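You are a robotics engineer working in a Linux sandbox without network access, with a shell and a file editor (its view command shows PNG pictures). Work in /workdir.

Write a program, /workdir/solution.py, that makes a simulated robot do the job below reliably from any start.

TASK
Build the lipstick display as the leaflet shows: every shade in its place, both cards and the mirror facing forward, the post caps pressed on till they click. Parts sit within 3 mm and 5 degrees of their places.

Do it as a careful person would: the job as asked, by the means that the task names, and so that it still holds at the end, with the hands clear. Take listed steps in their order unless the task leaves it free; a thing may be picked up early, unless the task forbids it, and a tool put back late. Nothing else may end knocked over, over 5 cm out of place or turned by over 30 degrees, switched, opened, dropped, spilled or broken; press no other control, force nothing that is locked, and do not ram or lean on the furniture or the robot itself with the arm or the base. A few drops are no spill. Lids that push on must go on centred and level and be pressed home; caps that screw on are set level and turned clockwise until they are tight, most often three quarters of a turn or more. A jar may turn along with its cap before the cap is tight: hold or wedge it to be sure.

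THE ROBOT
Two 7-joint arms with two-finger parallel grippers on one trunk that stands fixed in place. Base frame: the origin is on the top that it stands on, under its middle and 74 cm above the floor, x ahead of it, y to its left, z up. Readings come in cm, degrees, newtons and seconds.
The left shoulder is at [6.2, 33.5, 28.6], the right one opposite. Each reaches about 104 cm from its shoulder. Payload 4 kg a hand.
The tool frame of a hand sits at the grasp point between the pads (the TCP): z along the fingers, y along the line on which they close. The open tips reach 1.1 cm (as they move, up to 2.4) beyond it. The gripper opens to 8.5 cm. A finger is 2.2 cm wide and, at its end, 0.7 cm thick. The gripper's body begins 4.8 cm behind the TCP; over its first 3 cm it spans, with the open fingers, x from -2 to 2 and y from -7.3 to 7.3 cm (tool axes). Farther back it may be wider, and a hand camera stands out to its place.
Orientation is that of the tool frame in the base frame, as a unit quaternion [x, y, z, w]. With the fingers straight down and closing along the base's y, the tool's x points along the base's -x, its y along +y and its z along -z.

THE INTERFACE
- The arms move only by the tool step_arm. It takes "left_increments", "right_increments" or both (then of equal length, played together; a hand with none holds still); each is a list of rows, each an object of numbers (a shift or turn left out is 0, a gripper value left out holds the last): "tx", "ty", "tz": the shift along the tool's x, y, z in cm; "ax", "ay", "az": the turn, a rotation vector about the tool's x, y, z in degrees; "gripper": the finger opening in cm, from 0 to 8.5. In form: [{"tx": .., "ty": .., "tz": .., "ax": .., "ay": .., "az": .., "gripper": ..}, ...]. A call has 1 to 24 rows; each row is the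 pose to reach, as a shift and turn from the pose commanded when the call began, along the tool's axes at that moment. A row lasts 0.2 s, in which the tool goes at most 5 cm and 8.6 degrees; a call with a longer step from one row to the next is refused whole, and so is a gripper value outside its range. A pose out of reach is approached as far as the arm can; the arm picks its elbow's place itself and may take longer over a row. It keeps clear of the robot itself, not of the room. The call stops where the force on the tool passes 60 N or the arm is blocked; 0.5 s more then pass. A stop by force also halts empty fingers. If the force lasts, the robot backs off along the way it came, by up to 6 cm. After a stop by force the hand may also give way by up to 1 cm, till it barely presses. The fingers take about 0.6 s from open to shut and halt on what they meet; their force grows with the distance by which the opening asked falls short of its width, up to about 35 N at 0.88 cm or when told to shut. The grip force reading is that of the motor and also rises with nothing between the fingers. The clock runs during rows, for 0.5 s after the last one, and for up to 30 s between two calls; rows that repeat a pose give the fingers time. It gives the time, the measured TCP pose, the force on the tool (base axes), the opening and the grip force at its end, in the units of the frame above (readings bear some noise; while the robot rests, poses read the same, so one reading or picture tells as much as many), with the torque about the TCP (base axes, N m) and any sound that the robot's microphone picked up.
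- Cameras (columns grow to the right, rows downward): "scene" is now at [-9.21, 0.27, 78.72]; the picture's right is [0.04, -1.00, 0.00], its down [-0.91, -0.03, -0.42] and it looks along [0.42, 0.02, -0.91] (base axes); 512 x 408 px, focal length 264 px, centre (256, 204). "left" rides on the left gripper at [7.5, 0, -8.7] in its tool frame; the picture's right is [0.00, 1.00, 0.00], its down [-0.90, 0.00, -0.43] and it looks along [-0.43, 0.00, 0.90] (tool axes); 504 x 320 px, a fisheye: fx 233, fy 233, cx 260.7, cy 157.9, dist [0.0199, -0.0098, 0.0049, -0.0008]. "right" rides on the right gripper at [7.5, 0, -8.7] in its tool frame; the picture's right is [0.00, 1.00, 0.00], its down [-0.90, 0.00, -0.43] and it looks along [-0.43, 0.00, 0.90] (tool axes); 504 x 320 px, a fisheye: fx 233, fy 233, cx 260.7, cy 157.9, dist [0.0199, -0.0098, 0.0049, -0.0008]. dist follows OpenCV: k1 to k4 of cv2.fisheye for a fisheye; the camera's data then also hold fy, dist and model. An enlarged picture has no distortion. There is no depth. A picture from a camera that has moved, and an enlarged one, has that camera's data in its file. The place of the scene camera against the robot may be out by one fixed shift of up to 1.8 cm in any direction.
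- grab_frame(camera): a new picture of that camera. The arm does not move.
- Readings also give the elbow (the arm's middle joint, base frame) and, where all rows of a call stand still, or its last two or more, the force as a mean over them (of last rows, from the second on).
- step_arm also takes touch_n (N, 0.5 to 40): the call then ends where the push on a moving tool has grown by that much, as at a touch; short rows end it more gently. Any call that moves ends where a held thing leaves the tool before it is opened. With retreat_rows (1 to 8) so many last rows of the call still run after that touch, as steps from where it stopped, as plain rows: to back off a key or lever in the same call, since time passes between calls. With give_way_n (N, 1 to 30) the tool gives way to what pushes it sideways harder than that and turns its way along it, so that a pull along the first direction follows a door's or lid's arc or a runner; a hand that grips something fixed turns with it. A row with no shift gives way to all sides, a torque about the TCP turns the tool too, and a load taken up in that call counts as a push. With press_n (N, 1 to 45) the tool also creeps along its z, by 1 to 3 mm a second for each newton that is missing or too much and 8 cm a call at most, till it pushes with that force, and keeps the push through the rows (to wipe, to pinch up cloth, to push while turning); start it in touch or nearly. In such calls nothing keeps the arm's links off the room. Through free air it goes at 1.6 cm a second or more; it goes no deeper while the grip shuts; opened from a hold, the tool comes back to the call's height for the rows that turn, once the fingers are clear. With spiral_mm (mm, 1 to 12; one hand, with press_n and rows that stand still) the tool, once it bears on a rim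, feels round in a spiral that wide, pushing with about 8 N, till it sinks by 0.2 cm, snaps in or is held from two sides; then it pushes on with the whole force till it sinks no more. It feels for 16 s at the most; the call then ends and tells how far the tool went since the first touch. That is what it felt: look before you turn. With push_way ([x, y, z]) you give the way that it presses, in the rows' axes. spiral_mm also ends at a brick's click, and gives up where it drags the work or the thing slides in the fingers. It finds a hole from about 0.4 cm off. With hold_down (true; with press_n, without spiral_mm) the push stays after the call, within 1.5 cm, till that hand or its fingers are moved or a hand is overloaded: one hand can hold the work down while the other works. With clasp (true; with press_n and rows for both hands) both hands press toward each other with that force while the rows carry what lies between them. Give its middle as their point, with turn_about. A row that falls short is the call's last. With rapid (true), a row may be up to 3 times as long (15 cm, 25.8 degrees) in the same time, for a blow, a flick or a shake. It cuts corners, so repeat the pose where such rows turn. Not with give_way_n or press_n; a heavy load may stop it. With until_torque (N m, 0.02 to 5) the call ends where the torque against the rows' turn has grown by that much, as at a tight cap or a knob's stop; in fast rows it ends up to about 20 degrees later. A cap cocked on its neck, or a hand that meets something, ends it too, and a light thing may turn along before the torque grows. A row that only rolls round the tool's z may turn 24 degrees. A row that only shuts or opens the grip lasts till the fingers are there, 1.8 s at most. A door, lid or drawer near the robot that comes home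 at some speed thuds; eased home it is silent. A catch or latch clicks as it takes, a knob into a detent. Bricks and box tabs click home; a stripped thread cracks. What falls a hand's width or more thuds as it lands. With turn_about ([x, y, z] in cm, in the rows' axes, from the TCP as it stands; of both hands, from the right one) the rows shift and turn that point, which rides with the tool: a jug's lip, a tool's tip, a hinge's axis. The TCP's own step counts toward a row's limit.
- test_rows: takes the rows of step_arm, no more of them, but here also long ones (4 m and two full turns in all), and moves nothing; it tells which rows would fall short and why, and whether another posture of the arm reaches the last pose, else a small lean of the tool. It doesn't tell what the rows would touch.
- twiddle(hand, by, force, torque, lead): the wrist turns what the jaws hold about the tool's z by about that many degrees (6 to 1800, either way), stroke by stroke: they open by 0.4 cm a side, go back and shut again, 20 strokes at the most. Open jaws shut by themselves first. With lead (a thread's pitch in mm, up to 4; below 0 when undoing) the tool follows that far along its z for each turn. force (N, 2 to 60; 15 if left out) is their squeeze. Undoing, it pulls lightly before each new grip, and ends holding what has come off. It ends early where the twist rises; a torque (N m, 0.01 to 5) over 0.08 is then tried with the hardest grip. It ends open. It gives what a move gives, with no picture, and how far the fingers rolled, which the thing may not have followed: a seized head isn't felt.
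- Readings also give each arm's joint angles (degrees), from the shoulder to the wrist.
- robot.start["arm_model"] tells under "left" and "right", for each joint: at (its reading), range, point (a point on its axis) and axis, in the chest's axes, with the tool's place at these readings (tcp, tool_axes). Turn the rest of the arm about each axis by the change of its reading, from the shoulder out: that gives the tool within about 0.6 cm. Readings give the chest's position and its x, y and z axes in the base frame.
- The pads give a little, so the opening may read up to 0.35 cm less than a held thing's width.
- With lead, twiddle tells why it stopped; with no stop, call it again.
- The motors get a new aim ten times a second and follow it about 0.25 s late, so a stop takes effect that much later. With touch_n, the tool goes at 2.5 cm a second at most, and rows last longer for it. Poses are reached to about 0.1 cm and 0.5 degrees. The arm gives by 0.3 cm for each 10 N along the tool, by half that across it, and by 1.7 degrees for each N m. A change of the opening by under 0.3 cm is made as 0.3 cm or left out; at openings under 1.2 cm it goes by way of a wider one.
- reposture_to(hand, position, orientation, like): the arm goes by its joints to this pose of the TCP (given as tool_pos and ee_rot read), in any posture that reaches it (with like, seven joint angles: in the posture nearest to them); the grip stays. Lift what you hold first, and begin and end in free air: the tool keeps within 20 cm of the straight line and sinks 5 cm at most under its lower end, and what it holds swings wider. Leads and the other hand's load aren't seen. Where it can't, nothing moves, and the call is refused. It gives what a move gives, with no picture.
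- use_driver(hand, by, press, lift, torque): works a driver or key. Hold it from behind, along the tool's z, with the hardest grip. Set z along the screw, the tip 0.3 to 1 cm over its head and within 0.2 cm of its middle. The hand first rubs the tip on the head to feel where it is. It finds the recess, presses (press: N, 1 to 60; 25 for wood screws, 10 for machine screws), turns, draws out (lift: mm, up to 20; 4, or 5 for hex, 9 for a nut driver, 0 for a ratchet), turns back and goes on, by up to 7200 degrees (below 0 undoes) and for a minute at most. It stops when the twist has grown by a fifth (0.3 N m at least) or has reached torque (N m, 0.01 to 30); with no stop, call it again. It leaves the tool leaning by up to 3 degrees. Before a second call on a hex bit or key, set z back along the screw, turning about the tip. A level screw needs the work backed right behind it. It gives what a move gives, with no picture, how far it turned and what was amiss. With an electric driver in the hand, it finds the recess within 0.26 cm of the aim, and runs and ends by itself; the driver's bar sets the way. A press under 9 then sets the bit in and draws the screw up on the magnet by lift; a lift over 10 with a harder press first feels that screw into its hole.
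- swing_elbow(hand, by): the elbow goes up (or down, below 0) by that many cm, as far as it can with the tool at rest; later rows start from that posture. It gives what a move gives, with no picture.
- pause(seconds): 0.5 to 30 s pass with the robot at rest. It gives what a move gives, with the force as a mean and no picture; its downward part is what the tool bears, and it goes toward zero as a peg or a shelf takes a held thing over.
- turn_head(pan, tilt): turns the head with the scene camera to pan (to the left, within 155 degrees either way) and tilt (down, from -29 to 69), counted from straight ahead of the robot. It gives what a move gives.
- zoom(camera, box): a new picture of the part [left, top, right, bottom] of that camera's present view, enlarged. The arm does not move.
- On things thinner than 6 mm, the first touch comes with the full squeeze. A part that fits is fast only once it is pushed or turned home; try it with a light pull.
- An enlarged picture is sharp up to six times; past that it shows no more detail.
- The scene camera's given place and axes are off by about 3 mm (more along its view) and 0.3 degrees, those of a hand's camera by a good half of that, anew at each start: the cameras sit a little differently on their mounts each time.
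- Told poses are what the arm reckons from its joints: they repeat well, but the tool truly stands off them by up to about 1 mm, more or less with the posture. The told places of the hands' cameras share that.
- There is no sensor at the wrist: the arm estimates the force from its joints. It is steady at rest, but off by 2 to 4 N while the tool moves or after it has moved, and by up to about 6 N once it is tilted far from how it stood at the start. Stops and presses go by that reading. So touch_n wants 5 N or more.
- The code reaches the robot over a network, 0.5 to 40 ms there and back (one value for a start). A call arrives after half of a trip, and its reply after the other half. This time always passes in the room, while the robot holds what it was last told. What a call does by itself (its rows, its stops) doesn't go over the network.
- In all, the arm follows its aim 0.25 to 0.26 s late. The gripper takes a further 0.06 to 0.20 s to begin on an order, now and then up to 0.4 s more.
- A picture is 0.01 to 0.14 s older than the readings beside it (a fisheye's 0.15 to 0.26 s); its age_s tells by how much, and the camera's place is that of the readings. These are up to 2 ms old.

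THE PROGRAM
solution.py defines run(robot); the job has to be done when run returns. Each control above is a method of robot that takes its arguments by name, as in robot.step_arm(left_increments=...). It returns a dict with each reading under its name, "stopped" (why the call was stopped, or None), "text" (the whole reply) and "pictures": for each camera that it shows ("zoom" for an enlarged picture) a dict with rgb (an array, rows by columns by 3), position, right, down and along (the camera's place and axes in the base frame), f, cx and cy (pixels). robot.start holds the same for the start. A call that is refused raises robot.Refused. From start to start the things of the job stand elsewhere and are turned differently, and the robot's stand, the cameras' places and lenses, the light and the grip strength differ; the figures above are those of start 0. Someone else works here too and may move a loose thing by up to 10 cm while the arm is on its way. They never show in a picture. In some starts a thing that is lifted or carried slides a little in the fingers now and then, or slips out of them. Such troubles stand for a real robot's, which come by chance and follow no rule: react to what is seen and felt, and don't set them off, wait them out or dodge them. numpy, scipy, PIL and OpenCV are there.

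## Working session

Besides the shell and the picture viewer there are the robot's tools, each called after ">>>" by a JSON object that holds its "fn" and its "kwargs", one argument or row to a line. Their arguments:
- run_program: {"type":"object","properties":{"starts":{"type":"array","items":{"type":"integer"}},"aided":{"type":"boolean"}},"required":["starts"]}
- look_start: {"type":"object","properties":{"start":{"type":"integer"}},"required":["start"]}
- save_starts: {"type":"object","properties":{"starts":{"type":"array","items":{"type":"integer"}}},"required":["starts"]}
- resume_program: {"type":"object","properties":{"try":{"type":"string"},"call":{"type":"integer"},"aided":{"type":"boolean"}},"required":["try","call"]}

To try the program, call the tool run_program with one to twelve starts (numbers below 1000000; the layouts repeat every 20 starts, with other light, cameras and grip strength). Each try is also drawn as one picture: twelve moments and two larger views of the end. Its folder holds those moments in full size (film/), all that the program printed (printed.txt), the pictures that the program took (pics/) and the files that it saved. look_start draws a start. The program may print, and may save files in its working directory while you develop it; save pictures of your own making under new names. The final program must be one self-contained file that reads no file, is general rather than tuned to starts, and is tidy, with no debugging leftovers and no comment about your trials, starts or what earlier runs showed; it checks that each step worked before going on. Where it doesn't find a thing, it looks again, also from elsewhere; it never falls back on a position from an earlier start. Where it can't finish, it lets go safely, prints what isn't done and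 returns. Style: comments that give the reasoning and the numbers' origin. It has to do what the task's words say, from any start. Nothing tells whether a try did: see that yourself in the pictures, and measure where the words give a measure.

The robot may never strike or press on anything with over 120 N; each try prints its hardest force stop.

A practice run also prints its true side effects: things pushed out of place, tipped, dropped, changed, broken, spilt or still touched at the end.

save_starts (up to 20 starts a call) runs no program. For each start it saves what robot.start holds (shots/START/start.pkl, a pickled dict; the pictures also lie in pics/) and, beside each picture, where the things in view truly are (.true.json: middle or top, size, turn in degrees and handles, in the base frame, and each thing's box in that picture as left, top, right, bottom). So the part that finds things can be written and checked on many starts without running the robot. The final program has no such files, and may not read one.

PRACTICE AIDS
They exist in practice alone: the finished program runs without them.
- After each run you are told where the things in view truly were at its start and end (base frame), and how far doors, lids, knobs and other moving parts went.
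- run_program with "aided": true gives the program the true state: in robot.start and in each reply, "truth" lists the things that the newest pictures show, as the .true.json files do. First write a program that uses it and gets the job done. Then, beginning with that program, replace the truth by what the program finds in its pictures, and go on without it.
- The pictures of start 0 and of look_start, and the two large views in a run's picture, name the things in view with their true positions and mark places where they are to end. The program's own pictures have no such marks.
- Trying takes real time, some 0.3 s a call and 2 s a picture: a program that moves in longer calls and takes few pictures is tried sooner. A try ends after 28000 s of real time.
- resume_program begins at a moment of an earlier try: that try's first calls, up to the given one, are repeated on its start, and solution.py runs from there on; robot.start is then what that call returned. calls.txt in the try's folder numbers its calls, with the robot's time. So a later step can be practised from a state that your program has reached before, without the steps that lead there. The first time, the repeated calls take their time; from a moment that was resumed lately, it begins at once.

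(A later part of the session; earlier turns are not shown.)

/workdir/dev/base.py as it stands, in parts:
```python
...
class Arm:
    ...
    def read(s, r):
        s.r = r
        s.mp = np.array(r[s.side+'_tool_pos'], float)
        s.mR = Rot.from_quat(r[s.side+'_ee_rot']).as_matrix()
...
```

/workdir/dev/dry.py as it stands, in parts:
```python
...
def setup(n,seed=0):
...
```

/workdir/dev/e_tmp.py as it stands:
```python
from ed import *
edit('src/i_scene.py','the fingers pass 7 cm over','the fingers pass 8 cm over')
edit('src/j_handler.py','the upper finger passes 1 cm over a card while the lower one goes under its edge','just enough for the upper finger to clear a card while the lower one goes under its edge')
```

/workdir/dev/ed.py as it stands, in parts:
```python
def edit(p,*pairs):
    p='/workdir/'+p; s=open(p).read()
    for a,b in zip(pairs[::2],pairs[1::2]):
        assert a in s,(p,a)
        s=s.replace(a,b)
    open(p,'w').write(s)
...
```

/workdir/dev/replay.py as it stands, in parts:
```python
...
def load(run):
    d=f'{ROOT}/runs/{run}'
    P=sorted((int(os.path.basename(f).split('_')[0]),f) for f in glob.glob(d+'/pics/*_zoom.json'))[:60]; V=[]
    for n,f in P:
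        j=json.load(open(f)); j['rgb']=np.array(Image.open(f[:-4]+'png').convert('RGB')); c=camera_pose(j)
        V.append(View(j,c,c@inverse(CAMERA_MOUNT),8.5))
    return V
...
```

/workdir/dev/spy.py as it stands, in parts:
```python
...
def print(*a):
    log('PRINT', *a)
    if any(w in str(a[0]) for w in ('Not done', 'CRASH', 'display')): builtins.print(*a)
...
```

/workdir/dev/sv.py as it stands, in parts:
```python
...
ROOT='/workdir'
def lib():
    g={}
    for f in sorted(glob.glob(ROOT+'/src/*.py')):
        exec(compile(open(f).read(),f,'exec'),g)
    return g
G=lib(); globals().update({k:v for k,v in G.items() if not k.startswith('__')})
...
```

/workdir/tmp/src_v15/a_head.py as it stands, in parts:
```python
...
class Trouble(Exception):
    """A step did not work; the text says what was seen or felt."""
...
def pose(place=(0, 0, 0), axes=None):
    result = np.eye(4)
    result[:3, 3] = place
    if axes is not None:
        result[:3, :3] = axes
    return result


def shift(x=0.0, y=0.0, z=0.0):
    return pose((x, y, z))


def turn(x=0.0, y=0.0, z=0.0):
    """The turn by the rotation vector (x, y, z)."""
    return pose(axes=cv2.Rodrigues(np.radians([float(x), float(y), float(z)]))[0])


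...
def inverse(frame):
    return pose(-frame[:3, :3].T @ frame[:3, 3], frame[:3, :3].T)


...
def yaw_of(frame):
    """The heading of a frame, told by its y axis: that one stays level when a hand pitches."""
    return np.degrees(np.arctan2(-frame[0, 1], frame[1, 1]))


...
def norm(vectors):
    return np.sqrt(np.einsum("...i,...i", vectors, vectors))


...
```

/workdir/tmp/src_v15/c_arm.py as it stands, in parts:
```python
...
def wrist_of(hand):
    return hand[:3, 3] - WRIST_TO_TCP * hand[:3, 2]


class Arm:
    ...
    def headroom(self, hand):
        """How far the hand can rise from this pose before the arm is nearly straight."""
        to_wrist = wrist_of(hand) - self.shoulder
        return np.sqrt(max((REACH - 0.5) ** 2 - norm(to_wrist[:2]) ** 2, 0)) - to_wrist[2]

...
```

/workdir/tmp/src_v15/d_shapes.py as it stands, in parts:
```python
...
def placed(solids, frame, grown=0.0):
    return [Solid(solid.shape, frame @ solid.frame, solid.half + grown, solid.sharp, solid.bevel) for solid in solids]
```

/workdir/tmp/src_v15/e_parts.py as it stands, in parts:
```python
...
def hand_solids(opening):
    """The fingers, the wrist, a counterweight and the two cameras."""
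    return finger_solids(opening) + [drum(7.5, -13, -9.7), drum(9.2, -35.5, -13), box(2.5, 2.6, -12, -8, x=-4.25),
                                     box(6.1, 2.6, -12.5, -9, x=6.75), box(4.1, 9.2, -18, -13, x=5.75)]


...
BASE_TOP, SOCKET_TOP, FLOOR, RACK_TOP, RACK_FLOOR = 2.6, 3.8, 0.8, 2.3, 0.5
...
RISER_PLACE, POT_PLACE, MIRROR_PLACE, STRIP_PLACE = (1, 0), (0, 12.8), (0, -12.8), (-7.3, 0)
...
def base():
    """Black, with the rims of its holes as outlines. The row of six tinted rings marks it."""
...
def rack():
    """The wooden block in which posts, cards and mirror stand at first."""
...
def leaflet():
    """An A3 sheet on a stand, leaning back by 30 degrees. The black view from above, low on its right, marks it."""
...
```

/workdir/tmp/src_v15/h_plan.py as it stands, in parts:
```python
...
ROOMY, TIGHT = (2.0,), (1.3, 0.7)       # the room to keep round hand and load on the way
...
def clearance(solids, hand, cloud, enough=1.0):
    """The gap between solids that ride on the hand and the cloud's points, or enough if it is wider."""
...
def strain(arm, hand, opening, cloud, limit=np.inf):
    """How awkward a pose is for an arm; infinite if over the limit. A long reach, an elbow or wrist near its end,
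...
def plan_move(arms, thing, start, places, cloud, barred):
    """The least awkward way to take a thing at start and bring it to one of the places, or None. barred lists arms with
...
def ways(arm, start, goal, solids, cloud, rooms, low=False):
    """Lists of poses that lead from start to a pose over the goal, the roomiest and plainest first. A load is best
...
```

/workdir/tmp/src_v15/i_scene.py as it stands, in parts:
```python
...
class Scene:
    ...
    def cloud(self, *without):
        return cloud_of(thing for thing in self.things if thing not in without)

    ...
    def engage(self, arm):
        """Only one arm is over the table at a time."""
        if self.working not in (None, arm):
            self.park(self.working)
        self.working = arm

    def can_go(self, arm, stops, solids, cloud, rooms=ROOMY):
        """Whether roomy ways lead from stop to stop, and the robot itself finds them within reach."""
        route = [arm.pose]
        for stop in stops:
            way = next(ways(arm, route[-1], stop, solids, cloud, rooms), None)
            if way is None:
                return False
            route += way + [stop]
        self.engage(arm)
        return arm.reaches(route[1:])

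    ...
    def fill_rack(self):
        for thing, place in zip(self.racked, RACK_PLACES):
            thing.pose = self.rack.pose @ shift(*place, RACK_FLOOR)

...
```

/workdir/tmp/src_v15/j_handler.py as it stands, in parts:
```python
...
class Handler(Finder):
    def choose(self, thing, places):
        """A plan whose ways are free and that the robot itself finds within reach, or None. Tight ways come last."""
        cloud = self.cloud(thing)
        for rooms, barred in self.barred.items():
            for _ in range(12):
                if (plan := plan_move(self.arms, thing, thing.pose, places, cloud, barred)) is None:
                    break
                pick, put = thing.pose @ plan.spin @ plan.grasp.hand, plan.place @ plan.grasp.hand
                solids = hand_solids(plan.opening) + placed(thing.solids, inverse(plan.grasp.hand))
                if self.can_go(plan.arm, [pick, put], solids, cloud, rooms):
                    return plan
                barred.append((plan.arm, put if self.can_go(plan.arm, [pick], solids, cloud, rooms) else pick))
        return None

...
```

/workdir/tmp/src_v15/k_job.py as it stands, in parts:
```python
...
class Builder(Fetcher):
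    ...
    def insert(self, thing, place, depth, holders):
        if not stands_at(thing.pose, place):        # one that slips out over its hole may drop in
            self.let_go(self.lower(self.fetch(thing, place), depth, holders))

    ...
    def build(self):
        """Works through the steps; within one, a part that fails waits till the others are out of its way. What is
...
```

```bash
cd /workdir/dev && cat > m75b.py <<'EOF'
from dry import *
class Stop(Exception): pass
def make(run,noise=0,seed=0):
    b=setup(15,0); b.survey=lambda:None; rng=np.random.default_rng(seed)
    for t,p in zip(b.things,pickle.load(open(f'{ROOT}/tmp/poses_{run}.pkl','rb'))): t.pose=p
    if noise:
        b.base.pose=shift(*rng.normal(0,noise,2))@b.base.pose; b.rack.pose=shift(*rng.normal(0,noise,2))@b.rack.pose; b.fill_rack()
        b.leaflet.pose=shift(*rng.normal(0,3*noise,2))@b.leaflet.pose@turn(z=rng.choice((0,-2)))
    for a in b.arms: a.obstacles=placed(b.leaflet.solids,b.leaflet.pose)
    def attempt(thing,action,old=b.attempt):
        if thing is b.mirror: raise Stop
        old(thing,action)
    b.attempt=attempt
    try: b.build()
    except Stop: pass
    return b
if __name__=='__main__':
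  for seed in range(int(sys.argv[2])):
    b=make(sys.argv[1],0.05*bool(seed),seed)
    m=b.mirror; cloud=b.cloud(m); place=b.base.pose@shift(*MIRROR_PLACE,FLOOR); print('base',b.base.pose[:2,3],'leaflet',b.leaflet.pose[:2,3],yaw_of(b.leaflet.pose),'working',b.working.side)
    for arm in b.arms:
        for g in m.grasps:
            put=strain(arm,place@g.hand,1.4,cloud); pick=max(strain(arm,m.pose@g.hand,1.9,cloud),0)
            if put<np.inf and pick<np.inf:
                h=place@g.hand; solids=hand_solids(2.8)+placed(m.solids,inverse(g.hand))
                w=[next(ways(arm,m.pose@g.hand,h,solids,cloud,r),None) is not None for r in (ROOMY,TIGHT)]
                print('  ',arm.side,'yaw',round(yaw_of(h)),'z',h[2,3].round(1),'lean',h[:2,2].round(2),'put',round(put,1),'pick',round(pick,1),'gap',round(clearance(hand_solids(1.4),h,cloud),2),'wrist',wrist_of(h).round(0), 'reach',norm(wrist_of(h)-arm.shoulder).round(1),'headroom',arm.headroom(h).round(1),w)
    b.barred={ROOMY:[],TIGHT:[]}; p=b.choose(m,[place]); print('  choose',p and (p.arm.side,round(p.cost,1)))
EOF
python3 m75b.py 067_start75 4
```

```text
base [22.965 -0.912] leaflet [ 40.8 -37.4] 4.0 working left
   left yaw 90 z 12.5 lean [0.   0.34] put 1.1 pick 2.4 gap 0.85 wrist [ 23. -25.  42.] reach 61.6 headroom 21.7 [True, True]
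   left yaw 90 z 13.2 lean [0.   0.34] put 1.0 pick 1.7 gap 0.97 wrist [ 23. -25.  42.] reach 61.8 headroom 21.0 [True, True]
   left yaw 90 z 12.3 lean [0.  0.5] put 1.2 pick 3.1 gap 1.0 wrist [ 23. -30.  39.] reach 66.0 headroom 13.5 [False, False]
   left yaw 90 z 13.0 lean [0.  0.5] put 1.6 pick 3.1 gap 1.0 wrist [ 23. -30.  40.] reach 66.2 headroom 12.8 [False, False]
  choose None
base [22.983 -0.871] leaflet [ 40.936 -37.333] 4.0 working left
   left yaw 90 z 12.5 lean [0.   0.34] put 1.1 pick 2.6 gap 0.85 wrist [ 23. -25.  42.] reach 61.6 headroom 21.8 [True, True]
   left yaw 90 z 13.2 lean [0.   0.34] put 1.0 pick 2.0 gap 0.97 wrist [ 23. -25.  42.] reach 61.7 headroom 21.1 [True, True]
   left yaw 90 z 12.3 lean [0.  0.5] put 1.2 pick 3.1 gap 1.0 wrist [ 23. -30.  39.] reach 66.0 headroom 13.6 [False, False]
   left yaw 90 z 13.0 lean [0.  0.5] put 1.5 pick 3.1 gap 1.0 wrist [ 23. -30.  40.] reach 66.1 headroom 12.9 [False, False]
  choose None
base [22.975 -0.938] leaflet [ 41.07  -37.228] 2.0000000000000004 working left
   left yaw 90 z 12.5 lean [0.   0.34] put 1.1 pick 2.8 gap 0.85 wrist [ 23. -25.  42.] reach 61.7 headroom 21.6 [True, True]
   left yaw 90 z 13.2 lean [0.   0.34] put 1.0 pick 2.1 gap 0.97 wrist [ 23. -25.  42.] reach 61.8 headroom 20.9 [True, True]
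   left yaw 90 z 12.3 lean [0.  0.5] put 1.3 pick 3.3 gap 1.0 wrist [ 23. -30.  39.] reach 66.1 headroom 13.5 [False, False]
   left yaw 90 z 13.0 lean [0.  0.5] put 1.6 pick 3.3 gap 1.0 wrist [ 23. -30.  40.] reach 66.2 headroom 12.8 [False, False]
  choose None
base [23.067 -1.039] leaflet [ 40.732 -37.432] 2.0000000000000004 working left
   left yaw 90 z 12.5 lean [0.   0.34] put 1.1 pick 2.5 gap 0.85 wrist [ 23. -25.  42.] reach 61.8 headroom 21.4 [True, True]
   left yaw 90 z 13.2 lean [0.   0.34] put 1.0 pick 1.9 gap 0.97 wrist [ 23. -25.  42.] reach 61.9 headroom 20.7 [True, True]
   left yaw 90 z 12.3 lean [0.  0.5] put 1.5 pick 3.8 gap 1.0 wrist [ 23. -30.  39.] reach 66.2 headroom 13.1 [False, False]
   left yaw 90 z 13.0 lean [0.  0.5] put 1.8 pick 3.8 gap 1.0 wrist [ 23. -30.  40.] reach 66.3 headroom 12.4 [False, False]
  choose None
```

```bash
cd /workdir/dev && cat > m75c.py <<'EOF'
from m75b import *
b=make(sys.argv[1]); m=b.mirror; cloud=b.cloud(m); place=b.base.pose@shift(*MIRROR_PLACE,FLOOR)
b.barred={ROOMY:[],TIGHT:[]}
for rooms,barred in b.barred.items():
    for _ in range(12):
        plan=plan_move(b.arms,m,m.pose,[place],cloud,barred)
        if plan is None: print('none'); break
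        pick,put=m.pose@plan.spin@plan.grasp.hand,plan.place@plan.grasp.hand
        solids=hand_solids(plan.opening)+placed(m.solids,inverse(plan.grasp.hand))
        w1=next(ways(plan.arm,plan.arm.pose,pick,solids,cloud,rooms),None); w2=next(ways(plan.arm,pick,put,solids,cloud,rooms),None)
        print(rooms,plan.arm.side,round(plan.cost,2),'lean',put[:2,2].round(2),'z',put[2,3].round(1),'wrist',wrist_of(pick).round(1),wrist_of(put).round(1),plan.opening,w1 is not None,w2 is not None)
        if b.can_go(plan.arm,[pick,put],solids,cloud,rooms): print('ok'); break
        barred.append((plan.arm,put if b.can_go(plan.arm,[pick],solids,cloud,rooms) else pick))
        print('  barred',wrist_of(barred[-1][1]).round(1))
print(b.arms[0].pose)
EOF
python3 m75c.py 067_start75
```

```text
(2.0,) left 4.53 lean [0.   0.34] z 13.2 wrist [32.  13.5 41.9] [ 23.  -24.8  42.2] 2.8 False True
  barred [32.  13.5 41.9]
(2.0,) left 6.34 lean [0.  0.5] z 12.3 wrist [32.   8.4 38.8] [ 23.  -30.   39.1] 2.8 True False
  barred [ 23.  -30.   39.1]
none
(1.3, 0.7) left 4.53 lean [0.   0.34] z 13.2 wrist [32.  13.5 41.9] [ 23.  -24.8  42.2] 2.8 False True
  barred [32.  13.5 41.9]
(1.3, 0.7) left 6.34 lean [0.  0.5] z 12.3 wrist [32.   8.4 38.8] [ 23.  -30.   39.1] 2.8 True False
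  barred [ 23.  -30.   39.1]
none
[[ 0.985 -0.     0.174 23.696]
 [-0.    -1.    -0.    -6.912]
 [ 0.174  0.    -0.985 18.514]
 [ 0.     0.     0.     1.   ]]
```

```bash
cd /workdir && grep -n "can_go" src/*.py && python3 - <<'EOF'
import sys; sys.path.insert(0,'dev')
from ed import edit
edit('src/i_scene.py','''    def can_go(self, arm, stops, solids, cloud, rooms=ROOMY):
        """Whether roomy ways lead from stop to stop, and the robot itself finds them within reach."""
        route = [arm.pose]
        for stop in stops:
            way = next(ways(arm, route[-1], stop, solids, cloud, rooms), None)
            if way is None:
                return False
            route += way + [stop]
''','''    def can_go(self, arm, stops, solids, cloud, rooms=ROOMY, load=()):
        """Whether roomy ways lead from stop to stop, and the robot itself finds them within reach. The load is taken up
        at the first stop."""
        route = [arm.pose]
        for stop, bulk in zip(stops, (solids, [*solids, *load])):
            way = next(ways(arm, route[-1], stop, bulk, cloud, rooms), None)
            if way is None:
                return False
            route += way + [stop]
''')
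edit('src/j_handler.py','''                solids = hand_solids(plan.opening) + placed(thing.solids, inverse(plan.grasp.hand))
                if self.can_go(plan.arm, [pick, put], solids, cloud, rooms):
''','''                solids, load = hand_solids(plan.opening), placed(thing.solids, inverse(plan.grasp.hand))
                if self.can_go(plan.arm, [pick, put], solids, cloud, rooms, load):
''')
EOF
cd dev && cat > dryn.py <<'EOF'
# dry planning with survey-like noise:  python dryn.py seeds layouts...
from dry import *
def noisy(n,seed):
    b=setup(n,0 if seed%2 else seed); rng=np.random.default_rng(1000*n+seed)
    b.base.pose=shift(*rng.normal(0,.08,2))@b.base.pose; b.rack.pose=shift(*rng.normal(0,.08,2))@b.rack.pose; b.fill_rack()
    b.leaflet.pose=shift(*rng.normal(0,.3,2))@b.leaflet.pose@turn(z=rng.choice((0,0,-2,2)))
    for a in b.arms: a.obstacles=placed(b.leaflet.solids,b.leaflet.pose)
    for t in b.loose: t.pose=shift(*rng.normal(0,.1,2))@t.pose@turn(z=rng.normal(0,2)*bool(t.period))
    return b
if __name__=='__main__':
  for seed in map(int,sys.argv[1].split(',')):
    for n in map(int,sys.argv[2:]):
        t0=time.time(); b=noisy(n,seed)
        def pr(t): b.line+=f' [{t}]'
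        G['print']=pr; b.survey=lambda:None; b.build()
        miss=[t.name for t in b.racked+b.loose if t not in b.done]
        if miss: b.line+=f' [MISSING {miss}]'
        if b.takes>19: b.line+=f' [takes {b.takes}]'
        print(n,seed,b.line if os.environ.get('V') else ''.join(__import__('re').findall(r'\[.*?\]',b.line)),round(time.time()-t0),flush=True)
EOF
python3 m75b.py 067_start75 3 | grep choose; nproc; sed 's/dry.py/dryn.py/g' all.sh > alln.sh; chmod +x alln.sh; time ./alln.sh 1
```

```text
src/i_scene.py:91:    def can_go(self, arm, stops, solids, cloud, rooms=ROOMY):
src/i_scene.py:146:            if cost < 8 and self.can_go(arm, [hand], hand_solids(opening), cloud):
src/i_scene.py:204:                    and self.can_go(arm, [hand], hand_solids(WIDE), cloud, ROOMY + TIGHT):
src/j_handler.py:31:                if self.can_go(plan.arm, [pick, put], solids, cloud, rooms):
src/j_handler.py:33:                barred.append((plan.arm, put if self.can_go(plan.arm, [pick], solids, cloud, rooms) else pick))
src/j_handler.py:314:                if self.can_go(arm, [shift(z=3) @ hand], hand_solids(NARROW), cloud, ROOMY + TIGHT):
src/j_handler.py:340:            if self.can_go(arm, hands[:1], hand_solids(SCOOP_OPENING), cloud, ROOMY + TIGHT):
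  choose ('left', np.float64(4.5))
  choose ('left', np.float64(4.8))
  choose ('left', np.float64(4.9))
2
4 1 [Trouble: the left arm finds no free way.][takes 21] 31
6 1 [takes 20] 7
9 1 [takes 20] 11
13 1 [takes 20] 7
19 1 [takes 20] 6
15 clean
real	1m24.184s
user	2m32.483s
sys	0m0.279s
```

```bash
cd /workdir/dev && sed -i "s#glob.glob(ROOT+'/src/\*.py')#glob.glob(ROOT+'/'+os.environ.get('SRC','src')+'/*.py')#" sv.py && ls ../tmp/src_v15 | head -3 && echo NEW && ./alln.sh 2,3,4,5,7
```

```text
a_head.py
b_view.py
c_arm.py
NEW
4 2 [takes 20] 11
4 3 [Trouble: the left arm finds no free way.][takes 21] 26
6 3 [takes 20] 8
2 4 [takes 20] 7
4 4 [Trouble: the right arm finds no free way.][takes 21] 16
4 5 [Trouble: the left arm finds no free way.][takes 21] 26
6 5 [takes 20] 7
4 7 [Trouble: the left arm finds no free way.][takes 21] 28
6 7 [takes 20] 8
7 2 [takes 20] 9
9 2 [takes 20] 8
11 2 [takes 20] 6
15 2 [takes 20] 9
9 3 [takes 20] 13
13 3 [takes 20] 7
19 3 [takes 20] 6
7 4 [takes 20] 8
9 4 [takes 20] 7
13 4 [takes 20] 8
9 5 [takes 20] 11
13 5 [takes 20] 7
19 5 [takes 20] 7
9 7 [takes 20] 11
13 7 [takes 20] 7
19 7 [takes 20] 7
75 clean
```

```bash
cd /workdir/dev && echo OLD && SRC=tmp/src_v15 ./alln.sh 1,2,3,4,5,7
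```

```text
OLD
Still running in the background as job /tmp/bash_jobs.1000/ecff1d9bf94f (pid 1465).
```

```bash
cat /tmp/bash_jobs.1000/ecff1d9bf94f/stdout; cd /workdir/dev; cat > n4.py <<'EOF'
from dryn import *
n,seed=map(int,sys.argv[1:3]); b=noisy(n,seed); b.survey=lambda:None
import traceback
def pr(t): print('PRINT',t)
G['print']=pr
old=b.take
def take(thing,plan):
    h=thing.pose@plan.spin@plan.grasp.hand; p=plan.place@plan.grasp.hand
    print(thing.name,thing.pose[:3,3].round(1),plan.arm.side,'yaw',round(yaw_of(h)),'lean',h[:2,2].round(2),'->',plan.place[:3,3].round(1),round(yaw_of(p)),'cost',round(plan.cost,1)); old(thing,plan)
b.take=take
ot=b.travel
def travel(arm,goal,*a):
    try: ot(arm,goal,*a)
    except Trouble:
        print('  failed',[f.name for f in traceback.extract_stack()][-5:-1],arm.pose[:3,3].round(1),round(yaw_of(arm.pose)),'->',goal[:3,3].round(1),round(yaw_of(goal)),'hold',b.hold and b.hold.thing.name); raise
b.travel=travel
print('base',b.base.pose[:2,3],'rack',b.rack.pose[:2,3],'leaflet',b.leaflet.pose[:2,3])
b.build()
EOF
python3 n4.py 4 1; python3 n4.py 4 4; SRC=tmp/src_v15 python3 n4.py 4 1
```

```text
OLD
4 1 [Trouble: the left arm finds no free way.][takes 21] 65
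6 1 [takes 20] 8
0 2 [takes 20] 7
4 2 [takes 20] 12
4 3 [Trouble: the left arm finds no free way.][takes 21] 78
6 3 [takes 20] 8
0 4 [takes 20] 6
2 4 [takes 20] 7
4 4 [Trouble: the right arm finds no free way.][takes 21] 17
4 5 [Trouble: the left arm finds no free way.][takes 21] 87
6 5 [takes 20] 9
4 7 [Trouble: the left arm finds no free way.][takes 21] 89
6 7 [takes 20] 9
9 1 [takes 20] 11
13 1 [takes 20] 8
19 1 [takes 20] 7
7 2 [takes 20] 10
9 2 [takes 20] 13
11 2 [takes 20] 7
15 2 [takes 20] 10
9 3 [takes 20] 12
13 3 [takes 20] 8
19 3 [takes 20] 7
7 4 [takes 20] 8
9 4 [takes 20] 7
13 4 [takes 20] 9
9 5 [takes 20] 19
13 5 [takes 20] 8
19 5 [takes 20] 7
9 7 [takes 20] 11
13 7 [takes 20] 8
19 7 [takes 20] 8
88 clean
base [23.253 -5.827] rack [32.541 26.758] leaflet [ 35.811 -33.986]
post [32.5 35.3  0.5] left yaw 90 lean [0. 0.] -> [29.5  5.7  0.8] 90 cost 1.5
post [32.5 29.3  0.5] left yaw -90 lean [-0. -0.] -> [ 29.5 -17.3   0.8] 90 cost 1.9
header card [36.8 26.8  0.5] left yaw -90 lean [-0. -0.] -> [29.5 -5.8  9.6] -90 cost 2.3
post cap [ 2.9 18.1  0. ] right yaw -15 lean [ 0. -0.] -> [29.5  5.7 16.8] -90 cost 3.1
post cap [21.6 19.   0. ] right yaw -105 lean [-0. -0.] -> [ 29.5 -17.3  16.8] -90 cost 2.8
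gloss riser [46.9 13.6  0. ] left yaw 115 lean [-0.  0.] -> [24.3 -5.8  2.1] 90 cost 5.3
pink gloss [ 18.1 -36.6   0. ] right yaw -167 lean [-0.49 -0.11] -> [ 17. -30.   0.] 180 cost 2.5
pink gloss [ 17. -30.   0.] left yaw 180 lean [-0.17  0.  ] -> [24.3  0.2  3.4] 180 cost 6.0
orange gloss [ 29. -48.   0.] right yaw 81 lean [0. 0.] -> [24.3 -3.8  3.4] 0 cost 3.5
red gloss [ 28.1 -27.5   0. ] left yaw 73 lean [0. 0.] -> [24.3 -7.8  3.4] 0 cost 4.3
purple gloss [ 29.3 -31.7   0. ] right yaw -163 lean [-0.17 -0.05] -> [ 24.3 -11.8   3.4] 180 cost 5.0
mirror [32.5 19.8  0.5] left yaw 90 lean [0.   0.34] -> [ 23.3 -18.6   0.8] 90 cost 5.0
shade strip [28.2 26.8  0.5] right yaw -90 lean [-0. -0.] -> [16.  -5.8  0.8] -90 cost 3.0
wand pot [ 9.  20.7  0. ] right yaw 150 lean [-0.15  0.09] -> [23.3  7.   0.8] -60 cost 2.9
red lipstick [ 23.8 -35.7   0. ] right yaw 120 lean [-0.17  0.3 ] -> [19.1  3.2  0.8] -90 cost 2.5
orange lipstick [ 23.4 -31.7   0. ] right yaw 180 lean [-0.34  0.  ] -> [19.1 -0.4  0.8] -60 cost 3.4
pink lipstick [ 11.3 -25.8   0. ] left yaw -120 lean [-0.25 -0.43] -> [19.1 -4.   0.8] 60 cost 4.7
purple lipstick [ 26.4 -40.5   0. ] right yaw 165 lean [-0.17  0.04] -> [19.1 -7.6  0.8] -60 cost 2.7
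beige lipstick [ -2.7 -28.    0. ] left yaw -30 lean [ 0.3  -0.17] -> [ 19.1 -11.2   0.8] 60 cost 4.6
  failed ['fetch', 'take', 'take', 'take'] [ 4. 72. 36.] -90 -> [ -3.2 -27.8  12.5] -30 hold None
PRINT Trouble: the left arm finds no free way.
brown lipstick [ 22.  -56.2   0. ] right yaw 120 lean [-0.17  0.3 ] -> [ 19.1 -14.8   0.8] -45 cost 2.4
beige lipstick [ -2.7 -28.    0. ] left yaw -75 lean [ 0.09 -0.33] -> [ 19.1 -11.2   0.8] 60 cost 5.2
base [23.151 -5.895] rack [32.577 26.764] leaflet [ 35.402 -33.274]
post [32.6 35.3  0.5] left yaw 90 lean [0. 0.] -> [29.4  5.6  0.8] 90 cost 1.5
post [32.6 29.3  0.5] left yaw -90 lean [-0. -0.] -> [ 29.4 -17.4   0.8] 90 cost 1.9
header card [36.9 26.8  0.5] left yaw -90 lean [-0. -0.] -> [29.4 -5.9  9.6] -90 cost 2.3
post cap [ 8.9 22.9  0. ] right yaw 44 lean [0.24 0.24] -> [29.4  5.6 16.8] -90 cost 5.3
  failed ['fetch', 'take', 'take', 'take'] [  4. -72.  36.] 90 -> [ 8.5 22.5 12.5] 44 hold None
PRINT Trouble: the right arm finds no free way.
post cap [ 8.9 22.9  0. ] right yaw 44 lean [0.36 0.35] -> [29.4  5.6 16.8] -90 cost 6.1
post cap [18.4 17.   0. ] right yaw -104 lean [-0. -0.] -> [ 29.4 -17.4  16.8] -90 cost 2.7
gloss riser [52.9 11.3  0. ] left yaw 127 lean [-0.  0.] -> [24.2 -5.9  2.1] 90 cost 5.4
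pink gloss [ 19.6 -40.7   0. ] right yaw 121 lean [-0.18  0.29] -> [37. -5.  0.] -150 cost 2.5
pink gloss [37. -5.  0.] left yaw 120 lean [-0.  0.] -> [24.2  0.1  3.4] 0 cost 2.1
orange gloss [ 20.  -50.8   0. ] right yaw 74 lean [0.05 0.17] -> [24.2 -3.9  3.4] 0 cost 3.9
red gloss [ 21.5 -27.5   0. ] left yaw 73 lean [0. 0.] -> [24.2 -7.9  3.4] 0 cost 4.3
purple gloss [ 31.2 -36.    0. ] right yaw -172 lean [-0. -0.] -> [ 24.2 -11.9   3.4] 180 cost 4.4
mirror [32.6 19.8  0.5] left yaw 90 lean [0.   0.34] -> [ 23.2 -18.7   0.8] 90 cost 4.6
shade strip [28.3 26.8  0.5] right yaw -90 lean [-0. -0.] -> [15.9 -5.9  0.8] -90 cost 3.0
wand pot [13.8 23.1  0. ] right yaw 179 lean [-0.17  0.  ] -> [23.2  6.9  0.8] -60 cost 2.8
red lipstick [ 14.1 -35.9   0. ] right yaw -164 lean [-0.62 -0.18] -> [19.   3.1  0.8] -15 cost 3.6
orange lipstick [ 27.7 -28.    0. ] right yaw -60 lean [-0.09  0.15] -> [19.  -0.5  0.8] -120 cost 3.5
pink lipstick [ 15.5 -28.2   0. ] left yaw 178 lean [-0.34  0.01] -> [19.  -4.1  0.8] 60 cost 4.4
purple lipstick [ 28.  -47.4   0. ] right yaw 140 lean [-0.13  0.11] -> [19.  -7.7  0.8] -60 cost 2.8
beige lipstick [ -6.2 -28.2   0. ] right yaw -22 lean [ 0.32 -0.13] -> [ 19.  -11.3   0.8] -60 cost 4.4
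brown lipstick [ 14.  -57.7   0. ] right yaw 104 lean [-0.08  0.33] -> [ 19.  -14.9   0.8] -60 cost 3.6
base [23.253 -5.827] rack [32.541 26.758] leaflet [ 35.811 -33.986]
post [32.5 35.3  0.5] left yaw 90 lean [0. 0.] -> [29.5  5.7  0.8] 90 cost 1.5
post [32.5 29.3  0.5] left yaw -90 lean [0.   0.34] -> [ 29.5 -17.3   0.8] 90 cost 3.4
header card [36.8 26.8  0.5] left yaw -90 lean [-0. -0.] -> [29.5 -5.8  9.6] -90 cost 2.3
post cap [ 2.9 18.1  0. ] right yaw -15 lean [ 0. -0.] -> [29.5  5.7 16.8] -90 cost 3.1
post cap [21.6 19.   0. ] right yaw -105 lean [-0. -0.] -> [ 29.5 -17.3  16.8] -90 cost 2.8
gloss riser [46.9 13.6  0. ] left yaw 115 lean [-0.  0.] -> [24.3 -5.8  2.1] 90 cost 5.3
pink gloss [ 18.1 -36.6   0. ] right yaw -167 lean [-0.49 -0.11] -> [ 17. -30.   0.] 180 cost 2.5
pink gloss [ 17. -30.   0.] left yaw 180 lean [-0.17  0.  ] -> [24.3  0.2  3.4] 180 cost 6.0
orange gloss [ 29. -48.   0.] right yaw 81 lean [0. 0.] -> [24.3 -3.8  3.4] 0 cost 3.5
red gloss [ 28.1 -27.5   0. ] left yaw 73 lean [0. 0.] -> [24.3 -7.8  3.4] 0 cost 4.3
purple gloss [ 29.3 -31.7   0. ] right yaw -163 lean [-0.17 -0.05] -> [ 24.3 -11.8   3.4] 180 cost 5.0
mirror [32.5 19.8  0.5] left yaw 90 lean [0.   0.34] -> [ 23.3 -18.6   0.8] 90 cost 5.0
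shade strip [28.2 26.8  0.5] right yaw -90 lean [-0. -0.] -> [16.  -5.8  0.8] -90 cost 3.0
wand pot [ 9.  20.7  0. ] right yaw 150 lean [-0.15  0.09] -> [23.3  7.   0.8] -60 cost 2.9
red lipstick [ 23.8 -35.7   0. ] right yaw 120 lean [-0.17  0.3 ] -> [19.1  3.2  0.8] -90 cost 2.5
orange lipstick [ 23.4 -31.7   0. ] right yaw 180 lean [-0.34  0.  ] -> [19.1 -0.4  0.8] -60 cost 3.4
pink lipstick [ 11.3 -25.8   0. ] left yaw -120 lean [-0.25 -0.43] -> [19.1 -4.   0.8] 60 cost 4.7
purple lipstick [ 26.4 -40.5   0. ] right yaw 165 lean [-0.17  0.04] -> [19.1 -7.6  0.8] -60 cost 2.7
beige lipstick [ -2.7 -28.    0. ] left yaw -30 lean [ 0.3  -0.17] -> [ 19.1 -11.2   0.8] 60 cost 4.6
  failed ['fetch', 'take', 'take', 'take'] [ 4. 72. 36.] -90 -> [ -3.2 -27.8  12.5] -30 hold None
PRINT Trouble: the left arm finds no free way.
brown lipstick [ 22.  -56.2   0. ] right yaw 120 lean [-0.17  0.3 ] -> [ 19.1 -14.8   0.8] -45 cost 2.4
beige lipstick [ -2.7 -28.    0. ] right yaw -45 lean [ 0.35 -0.35] -> [ 19.1 -11.2   0.8] -60 cost 4.9
```

```bash
cd /workdir && python3 - <<'EOF'
import sys; sys.path.insert(0,'dev')
from ed import edit
edit('src/j_handler.py','''        if plan is None:
            raise Trouble(f"no arm can bring the {thing.name} to its place")
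''','''        if plan is None:
            for barred in self.barred.values():     # the next try starts afresh, with both arms parked
                barred.clear()
            self.engage(None)
            raise Trouble(f"no arm can bring the {thing.name} to its place")
''')
EOF
# the fallback alone (old can_go) on the layout that failed
rm -rf tmp/src_t && cp -r tmp/src_v15 tmp/src_t && python3 - <<'EOF'
p='/workdir/tmp/src_t/j_handler.py'; s=open(p).read()
s=s.replace('''        if plan is None:
            raise Trouble(f"no arm can''','''        if plan is None:
            for barred in self.barred.values():
                barred.clear()
            self.engage(None)
            raise Trouble(f"no arm can''');open(p,'w').write(s)
EOF
cd dev && cat > m75d.py <<'EOF'
from dry import *
for run in sys.argv[1:]:
    b=setup(int(run.split('start')[1])%20,0); b.survey=lambda:None
    for t,p in zip(b.things,pickle.load(open(f'{ROOT}/tmp/poses_{run}.pkl','rb'))): t.pose=p
    for a in b.arms: a.obstacles=placed(b.leaflet.solids,b.leaflet.pose)
    def pr(t): b.line+=f' [{t}]'
    G['print']=pr
    old=b.take
    def take(thing,plan): b.line+=' '+thing.name.replace(' ','_'); old(thing,plan)
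    b.take=take
    b.build(); print(run,b.line)
EOF
for s in tmp/src_v15 tmp/src_t src; do echo $s; SRC=$s python3 m75d.py 067_start75 | cut -c1-1200; done
```

```text
tmp/src_v15
067_start75  post l0:2 post l20:3 header_card l0:2 post_cap r0:3 post_cap r20:4 gloss_riser l0:5 pink_gloss r10:3 orange_gloss r0:4 red_gloss r20:6 purple_gloss l10:5 [Trouble: no arm can bring the mirror to its place.] shade_strip r10:5 wand_pot r10:4 [Trouble: no arm can bring the mirror to its place.] [Trouble: no arm can bring the mirror to its place.] [Trouble: no arm can bring the mirror to its place.] [Trouble: no arm can bring the mirror to its place.] [Trouble: no arm can bring the mirror to its place.] [Trouble: no arm can bring the mirror to its place.] [Trouble: no arm can bring the mirror to its place.] red_lipstick r40:4 orange_lipstick r10:4 pink_lipstick r20:3 purple_lipstick r30:6 beige_lipstick r20:3 brown_lipstick r0:1 mirror l20:5
tmp/src_t
067_start75  post l0:2 post l20:3 header_card l0:2 post_cap r0:3 post_cap r20:4 gloss_riser l0:5 pink_gloss r10:3 orange_gloss r0:4 red_gloss r20:6 purple_gloss l10:5 [Trouble: no arm can bring the mirror to its place.] shade_strip r10:5 wand_pot r10:4 mirror l20:5 red_lipstick r40:4 orange_lipstick r10:4 pink_lipstick r20:3 purple_lipstick r30:6 beige_lipstick r20:3 brown_lipstick r0:3
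src
067_start75  post l0:2 post l0:2 header_card l0:2 post_cap r0:3 post_cap r20:4 gloss_riser l0:5 pink_gloss r10:3 orange_gloss r0:4 red_gloss r20:6 purple_gloss l10:5 mirror l20:5 shade_strip r0:4 wand_pot r10:4 red_lipstick r40:4 orange_lipstick r10:4 pink_lipstick r20:3 purple_lipstick r30:6 beige_lipstick r20:3 brown_lipstick r0:3
```

```bash
cd /workdir && cat src/*.py > solution.py && python3 -m py_compile solution.py && awk 'length>120' solution.py | wc -l && rm -rf tmp/src_v16 && cp -r src tmp/src_v16 && md5sum solution.py && (python3 -m pyflakes solution.py 2>&1 | head)
```

```text
0
2de198e16200bb46c8afc70e4336cc5b  solution.py
python3.13: No module named pyflakes
```

>>> {"fn": "run_program", "kwargs": {
  "starts": [95,84,80,81]
}}

```text
start 95: the program ran to its end; ended at 1497 s after 1193 calls; force stops 0; side effects: none; picture: runs/068_start95/film.png
truly, at the start (base frame, cm): grooved post middle [32.0, 40.0, 8.9], turned -90.0 degrees; grooved post middle [32.0, 34.0, 8.9], turned -90.0 degrees; header card middle [36.3, 31.5, 4.0], turned -90.0 degrees; shade strip middle [27.7, 31.5, 2.4], turned -90.0 degrees; round mirror middle [32.0, 24.5, 6.6], turned -90.0 degrees; gloss riser middle [45.0, 0.1, 2.2], turned -20.0 degrees; wand pot middle [44.3, 27.2, 3.4], turned 93.0 degrees; red tester lipstick middle [13.1, -29.5, 3.6], turned -103.0 degrees; orange tester lipstick middle [26.0, -22.0, 3.6], turned -79.0 degrees; pink tester lipstick middle [18.7, -25.8, 3.6], turned -148.0 degrees; purple tester lipstick middle [-0.9, -38.4, 3.6], turned 115.0 degrees; beige tester lipstick middle [18.9, -38.2, 3.6], turned -106.0 degrees; brown tester lipstick middle [24.9, -48.5, 3.6], turned 2.0 degrees; pink tester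 gloss middle [25.4, -36.8, 3.9], turned -59.0 degrees; orange tester gloss middle [29.9, -43.9, 3.9], turned -84.0 degrees; red tester gloss middle [34.7, -13.3, 3.9], turned -82.0 degrees
truly, at the end (base frame, cm): grooved post middle [29.2, 10.5, 9.2], turned -90.0 degrees; grooved post middle [29.2, -12.5, 9.2], turned 90.0 degrees; header card middle [29.2, -1.0, 13.1], turned -90.0 degrees; shade strip middle [15.7, -0.9, 2.7], turned -90.0 degrees; round mirror middle [23.0, -13.8, 6.9], turned -90.0 degrees; gloss riser middle [23.9, -0.9, 3.0], turned -90.0 degrees; wand pot middle [23.0, 11.7, 4.2], turned -27.0 degrees; red tester lipstick middle [18.7, 8.0, 4.4], turned 61.0 degrees; orange tester lipstick middle [18.8, 4.5, 4.4], turned 40.0 degrees; pink tester lipstick middle [18.8, 0.9, 4.4], turned -58.0 degrees; beige tester lipstick middle [18.7, -6.4, 4.4], turned 29.0 degrees; brown tester lipstick middle [18.8, -10.0, 4.4], turned 168.0 degrees; pink tester gloss middle [24.0, 5.1, 7.3], turned -90.0 degrees; orange tester gloss middle [23.9, 1.1, 7.3], turned -90.0 degrees; red tester gloss middle [23.9, -2.9, 7.3], turned -90.0 degrees; purple tester gloss middle [23.9, -6.9, 7.3], turned -90.0 degrees
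The display is built.

start 84: the program ran to its end; ended at 1624 s after 1273 calls; force stops 0; side effects: none; picture: runs/068_start84/film.png
truly, at the start (base frame, cm): grooved post middle [32.0, 35.0, 8.9], turned -90.0 degrees; grooved post middle [32.0, 29.0, 8.9], turned -90.0 degrees; header card middle [36.3, 26.5, 4.0], turned -90.0 degrees; shade strip middle [27.7, 26.5, 2.4], turned -90.0 degrees; round mirror middle [32.0, 19.5, 6.6], turned -90.0 degrees; gloss riser middle [46.7, 13.2, 2.2], turned -72.0 degrees; red tester lipstick middle [23.4, -36.1, 3.6], turned -171.0 degrees; orange tester lipstick middle [23.0, -31.7, 3.6], turned -81.0 degrees; pink tester lipstick middle [11.0, -26.0, 3.6], turned 108.0 degrees; purple tester lipstick middle [26.2, -40.5, 3.6], turned 18.0 degrees; beige tester lipstick middle [-3.5, -28.3, 3.6], turned 69.0 degrees; brown tester lipstick middle [21.6, -56.5, 3.6], turned 26.0 degrees; pink tester gloss middle [18.0, -36.8, 3.9], turned -76.0 degrees; orange tester gloss middle [28.8, -48.3, 3.9], turned -121.0 degrees; red tester gloss middle [27.9, -27.7, 3.9], turned -116.0 degrees; purple tester gloss middle [29.2, -31.8, 3.9], turned -87.0 degrees
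truly, at the end (base frame, cm): grooved post middle [29.2, 5.5, 9.2], turned -90.0 degrees; grooved post middle [29.2, -17.5, 9.2], turned 90.0 degrees; header card middle [29.2, -6.0, 13.1], turned -90.0 degrees; shade strip middle [15.7, -6.1, 2.7], turned -90.0 degrees; round mirror middle [23.0, -18.8, 6.9], turned -90.0 degrees; gloss riser middle [24.0, -6.1, 3.0], turned -90.0 degrees; red tester lipstick middle [18.7, 3.0, 4.4], turned -36.0 degrees; orange tester lipstick middle [18.8, -0.6, 4.4], turned 39.0 degrees; pink tester lipstick middle [18.8, -4.2, 4.4], turned -72.0 degrees; purple tester lipstick middle [18.8, -7.7, 4.4], turned 154.0 degrees; beige tester lipstick middle [18.8, -11.4, 4.4], turned -34.0 degrees; brown tester lipstick middle [18.9, -15.0, 4.4], turned -64.0 degrees; pink tester gloss middle [24.0, -0.1, 7.3], turned -90.0 degrees; orange tester gloss middle [24.0, -4.1, 7.3], turned -90.0 degrees; red tester gloss middle [24.0, -8.0, 7.3], turned -89.0 degrees; purple tester gloss middle [24.0, -12.1, 7.3], turned -90.0 degrees
Trouble: the left arm finds no free way.
The display is built.

start 80: the program ran to its end; ended at 1974 s after 1764 calls; force stops 0; side effects: none; picture: runs/068_start80/film.png
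truly, at the start (base frame, cm): grooved post middle [42.0, 40.0, 8.9], turned -90.0 degrees; grooved post middle [42.0, 34.0, 8.9], turned -90.0 degrees; header card middle [46.3, 31.5, 4.0], turned -90.0 degrees; shade strip middle [37.7, 31.5, 2.4], turned -90.0 degrees; round mirror middle [42.0, 24.5, 6.6], turned -90.0 degrees; gloss riser middle [26.3, 33.0, 2.2], turned -62.0 degrees; wand pot middle [20.1, 47.5, 3.4], turned -1.0 degrees; red tester lipstick middle [8.1, -17.9, 3.6], turned -90.0 degrees; orange tester lipstick middle [23.0, -48.4, 3.6], turned -11.0 degrees; pink tester lipstick middle [7.7, -13.1, 3.6], turned 119.0 degrees; purple tester lipstick middle [27.7, -35.3, 3.6], turned 53.0 degrees; beige tester lipstick middle [20.1, -11.9, 3.6], turned -122.0 degrees; brown tester lipstick middle [22.9, -41.2, 3.6], turned -136.0 degrees; pink tester gloss middle [36.9, -38.8, 3.9], turned -94.0 degrees; orange tester gloss middle [41.7, -37.3, 3.9], turned -79.0 degrees; red tester gloss middle [36.6, -23.8, 3.9], turned -63.0 degrees
truly, at the end (base frame, cm): grooved post middle [39.2, 10.5, 9.2], turned -90.0 degrees; grooved post middle [39.2, -12.5, 9.2], turned 90.0 degrees; header card middle [39.2, -1.0, 13.1], turned -90.0 degrees; shade strip middle [37.7, 31.4, 2.4], turned -90.0 degrees; round mirror middle [33.0, -13.8, 6.9], turned -90.0 degrees; gloss riser middle [33.9, -1.0, 3.0], turned -90.0 degrees; wand pot middle [33.0, 11.9, 4.2], turned 73.0 degrees; red tester lipstick middle [28.9, 8.0, 4.4], turned 180.0 degrees; orange tester lipstick middle [28.8, 4.4, 4.4], turned -11.0 degrees; pink tester lipstick middle [28.9, 0.8, 4.4], turned 160.0 degrees; purple tester lipstick middle [28.8, -2.9, 4.4], turned -157.0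 degrees; beige tester lipstick middle [28.8, -6.4, 4.4], turned -61.0 degrees; brown tester lipstick middle [28.9, -9.9, 4.4], turned 29.0 degrees; pink tester gloss middle [33.9, 5.0, 7.3], turned -90.0 degrees; orange tester gloss middle [34.0, 0.9, 7.3], turned -90.0 degrees; red tester gloss middle [34.0, -3.1, 7.3], turned -90.0 degrees
Trouble: the post cap does not go in.
Trouble: the post cap is not at the place where it should be.
Trouble: the post cap has shifted in the fingers.
Trouble: the post cap is not at the place where it should be.
Trouble: no arm can bring the post cap to its place.
Trouble: no arm can bring the post cap to its place.
Trouble: no arm can bring the post cap to its place.
Trouble: no arm can bring the post cap to its place.
Trouble: no arm can bring the post cap to its place.
Trouble: no arm can bring the post cap to its place.
Trouble: no arm can bring the post cap to its place.
Trouble: the shade strip has slipped out of the fingers.
Trouble: the shade strip lies where no finger gets under it.
Trouble: the shade strip lies where no finger gets under it.
Trouble: the shade strip lies where no finger gets under it.
Trouble: the shade strip lies where no finger gets under it.
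Trouble: the shade strip lies where no finger gets under it.
Trouble: the shade strip lies where no finger gets under it.
Trouble: the shade strip lies where no finger gets under it.
Trouble: the pink lipstick has slipped out of the fingers.
Trouble: the left arm was stopped: stopped in row 1 (left hand): the arm was blocked (arm near the robot's body); the commanded pose is now the measured one.
Trouble: the left arm was stopped: leant on something.
Trouble: the left arm was stopped: leant on something.
Trouble: the left arm was stopped: leant on something.
Trouble: the left arm was stopped: leant on something.
Trouble: no arm can bring the post cap to its place.
Trouble: no arm can bring the post cap to its place.
Trouble: no arm can bring the post cap to its place.
Trouble: no arm can bring the post cap to its place.
Trouble: no arm can bring the post cap to its place.
Trouble: no arm can bring the post cap to its place.
Trouble: no arm can bring the post cap to its place.
Trouble: no arm can bring the post cap to its place.
Trouble: the shade strip lies where no finger gets under it.
Trouble: the shade strip lies where no finger gets under it.
Trouble: the shade strip lies where no finger gets under it.
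Trouble: the shade strip lies where no finger gets under it.
Trouble: the shade strip lies where no finger gets under it.
Trouble: the shade strip lies where no finger gets under it.
Trouble: the shade strip lies where no finger gets under it.
Trouble: the shade strip lies where no finger gets under it.
Not done: shade strip, post cap.

start 81: the program ran to its end; ended at 1423 s after 1174 calls; force stops 0; side effects: none; picture: runs/068_start81/film.png
truly, at the start (base frame, cm): grooved post middle [42.0, 30.0, 8.9], turned -90.0 degrees; grooved post middle [42.0, 24.0, 8.9], turned -90.0 degrees; header card middle [46.3, 21.5, 4.0], turned -90.0 degrees; shade strip middle [37.7, 21.5, 2.4], turned -90.0 degrees; round mirror middle [42.0, 14.5, 6.6], turned -90.0 degrees; gloss riser middle [55.8, 22.2, 2.2], turned 84.0 degrees; wand pot middle [26.1, 37.3, 3.4], turned 42.0 degrees; red tester lipstick middle [33.7, -49.2, 3.6], turned -38.0 degrees; orange tester lipstick middle [24.6, -31.0, 3.6], turned -23.0 degrees; pink tester lipstick middle [17.6, -28.1, 3.6], turned -87.0 degrees; purple tester lipstick middle [18.8, -20.1, 3.6], turned -133.0 degrees; beige tester lipstick middle [38.2, -58.0, 3.6], turned 172.0 degrees; brown tester lipstick middle [14.0, -10.9, 3.6], turned 2.0 degrees; pink tester gloss middle [38.9, -44.5, 3.9], turned -117.0 degrees; orange tester gloss middle [27.8, -47.4, 3.9], turned -89.0 degrees; red tester gloss middle [41.5, -36.5, 3.9], turned -107.0 degrees
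truly, at the end (base frame, cm): grooved post middle [39.2, 0.5, 9.2], turned -90.0 degrees; grooved post middle [39.2, -22.5, 9.2], turned 90.0 degrees; header card middle [39.2, -11.1, 13.1], turned -90.0 degrees; shade strip middle [25.8, -11.0, 2.7], turned -90.0 degrees; round mirror middle [33.0, -23.9, 6.9], turned -90.0 degrees; gloss riser middle [33.9, -11.0, 3.0], turned 90.0 degrees; wand pot middle [32.9, 1.9, 4.2], turned 147.0 degrees; red tester lipstick middle [28.8, -2.0, 4.4], turned 96.0 degrees; orange tester lipstick middle [28.8, -5.7, 4.4], turned 97.0 degrees; pink tester lipstick middle [28.8, -9.2, 4.4], turned 168.0 degrees; purple tester lipstick middle [28.8, -12.7, 4.4], turned -58.0 degrees; beige tester lipstick middle [28.8, -16.4, 4.4], turned -98.0 degrees; brown tester lipstick middle [28.9, -20.0, 4.4], turned 46.0 degrees; pink tester gloss middle [34.0, -5.0, 7.3], turned -90.0 degrees; orange tester gloss middle [34.0, -9.0, 7.3], turned -90.0 degrees; red tester gloss middle [34.0, -13.0, 7.3], turned -90.0 degrees
The display is built.
```

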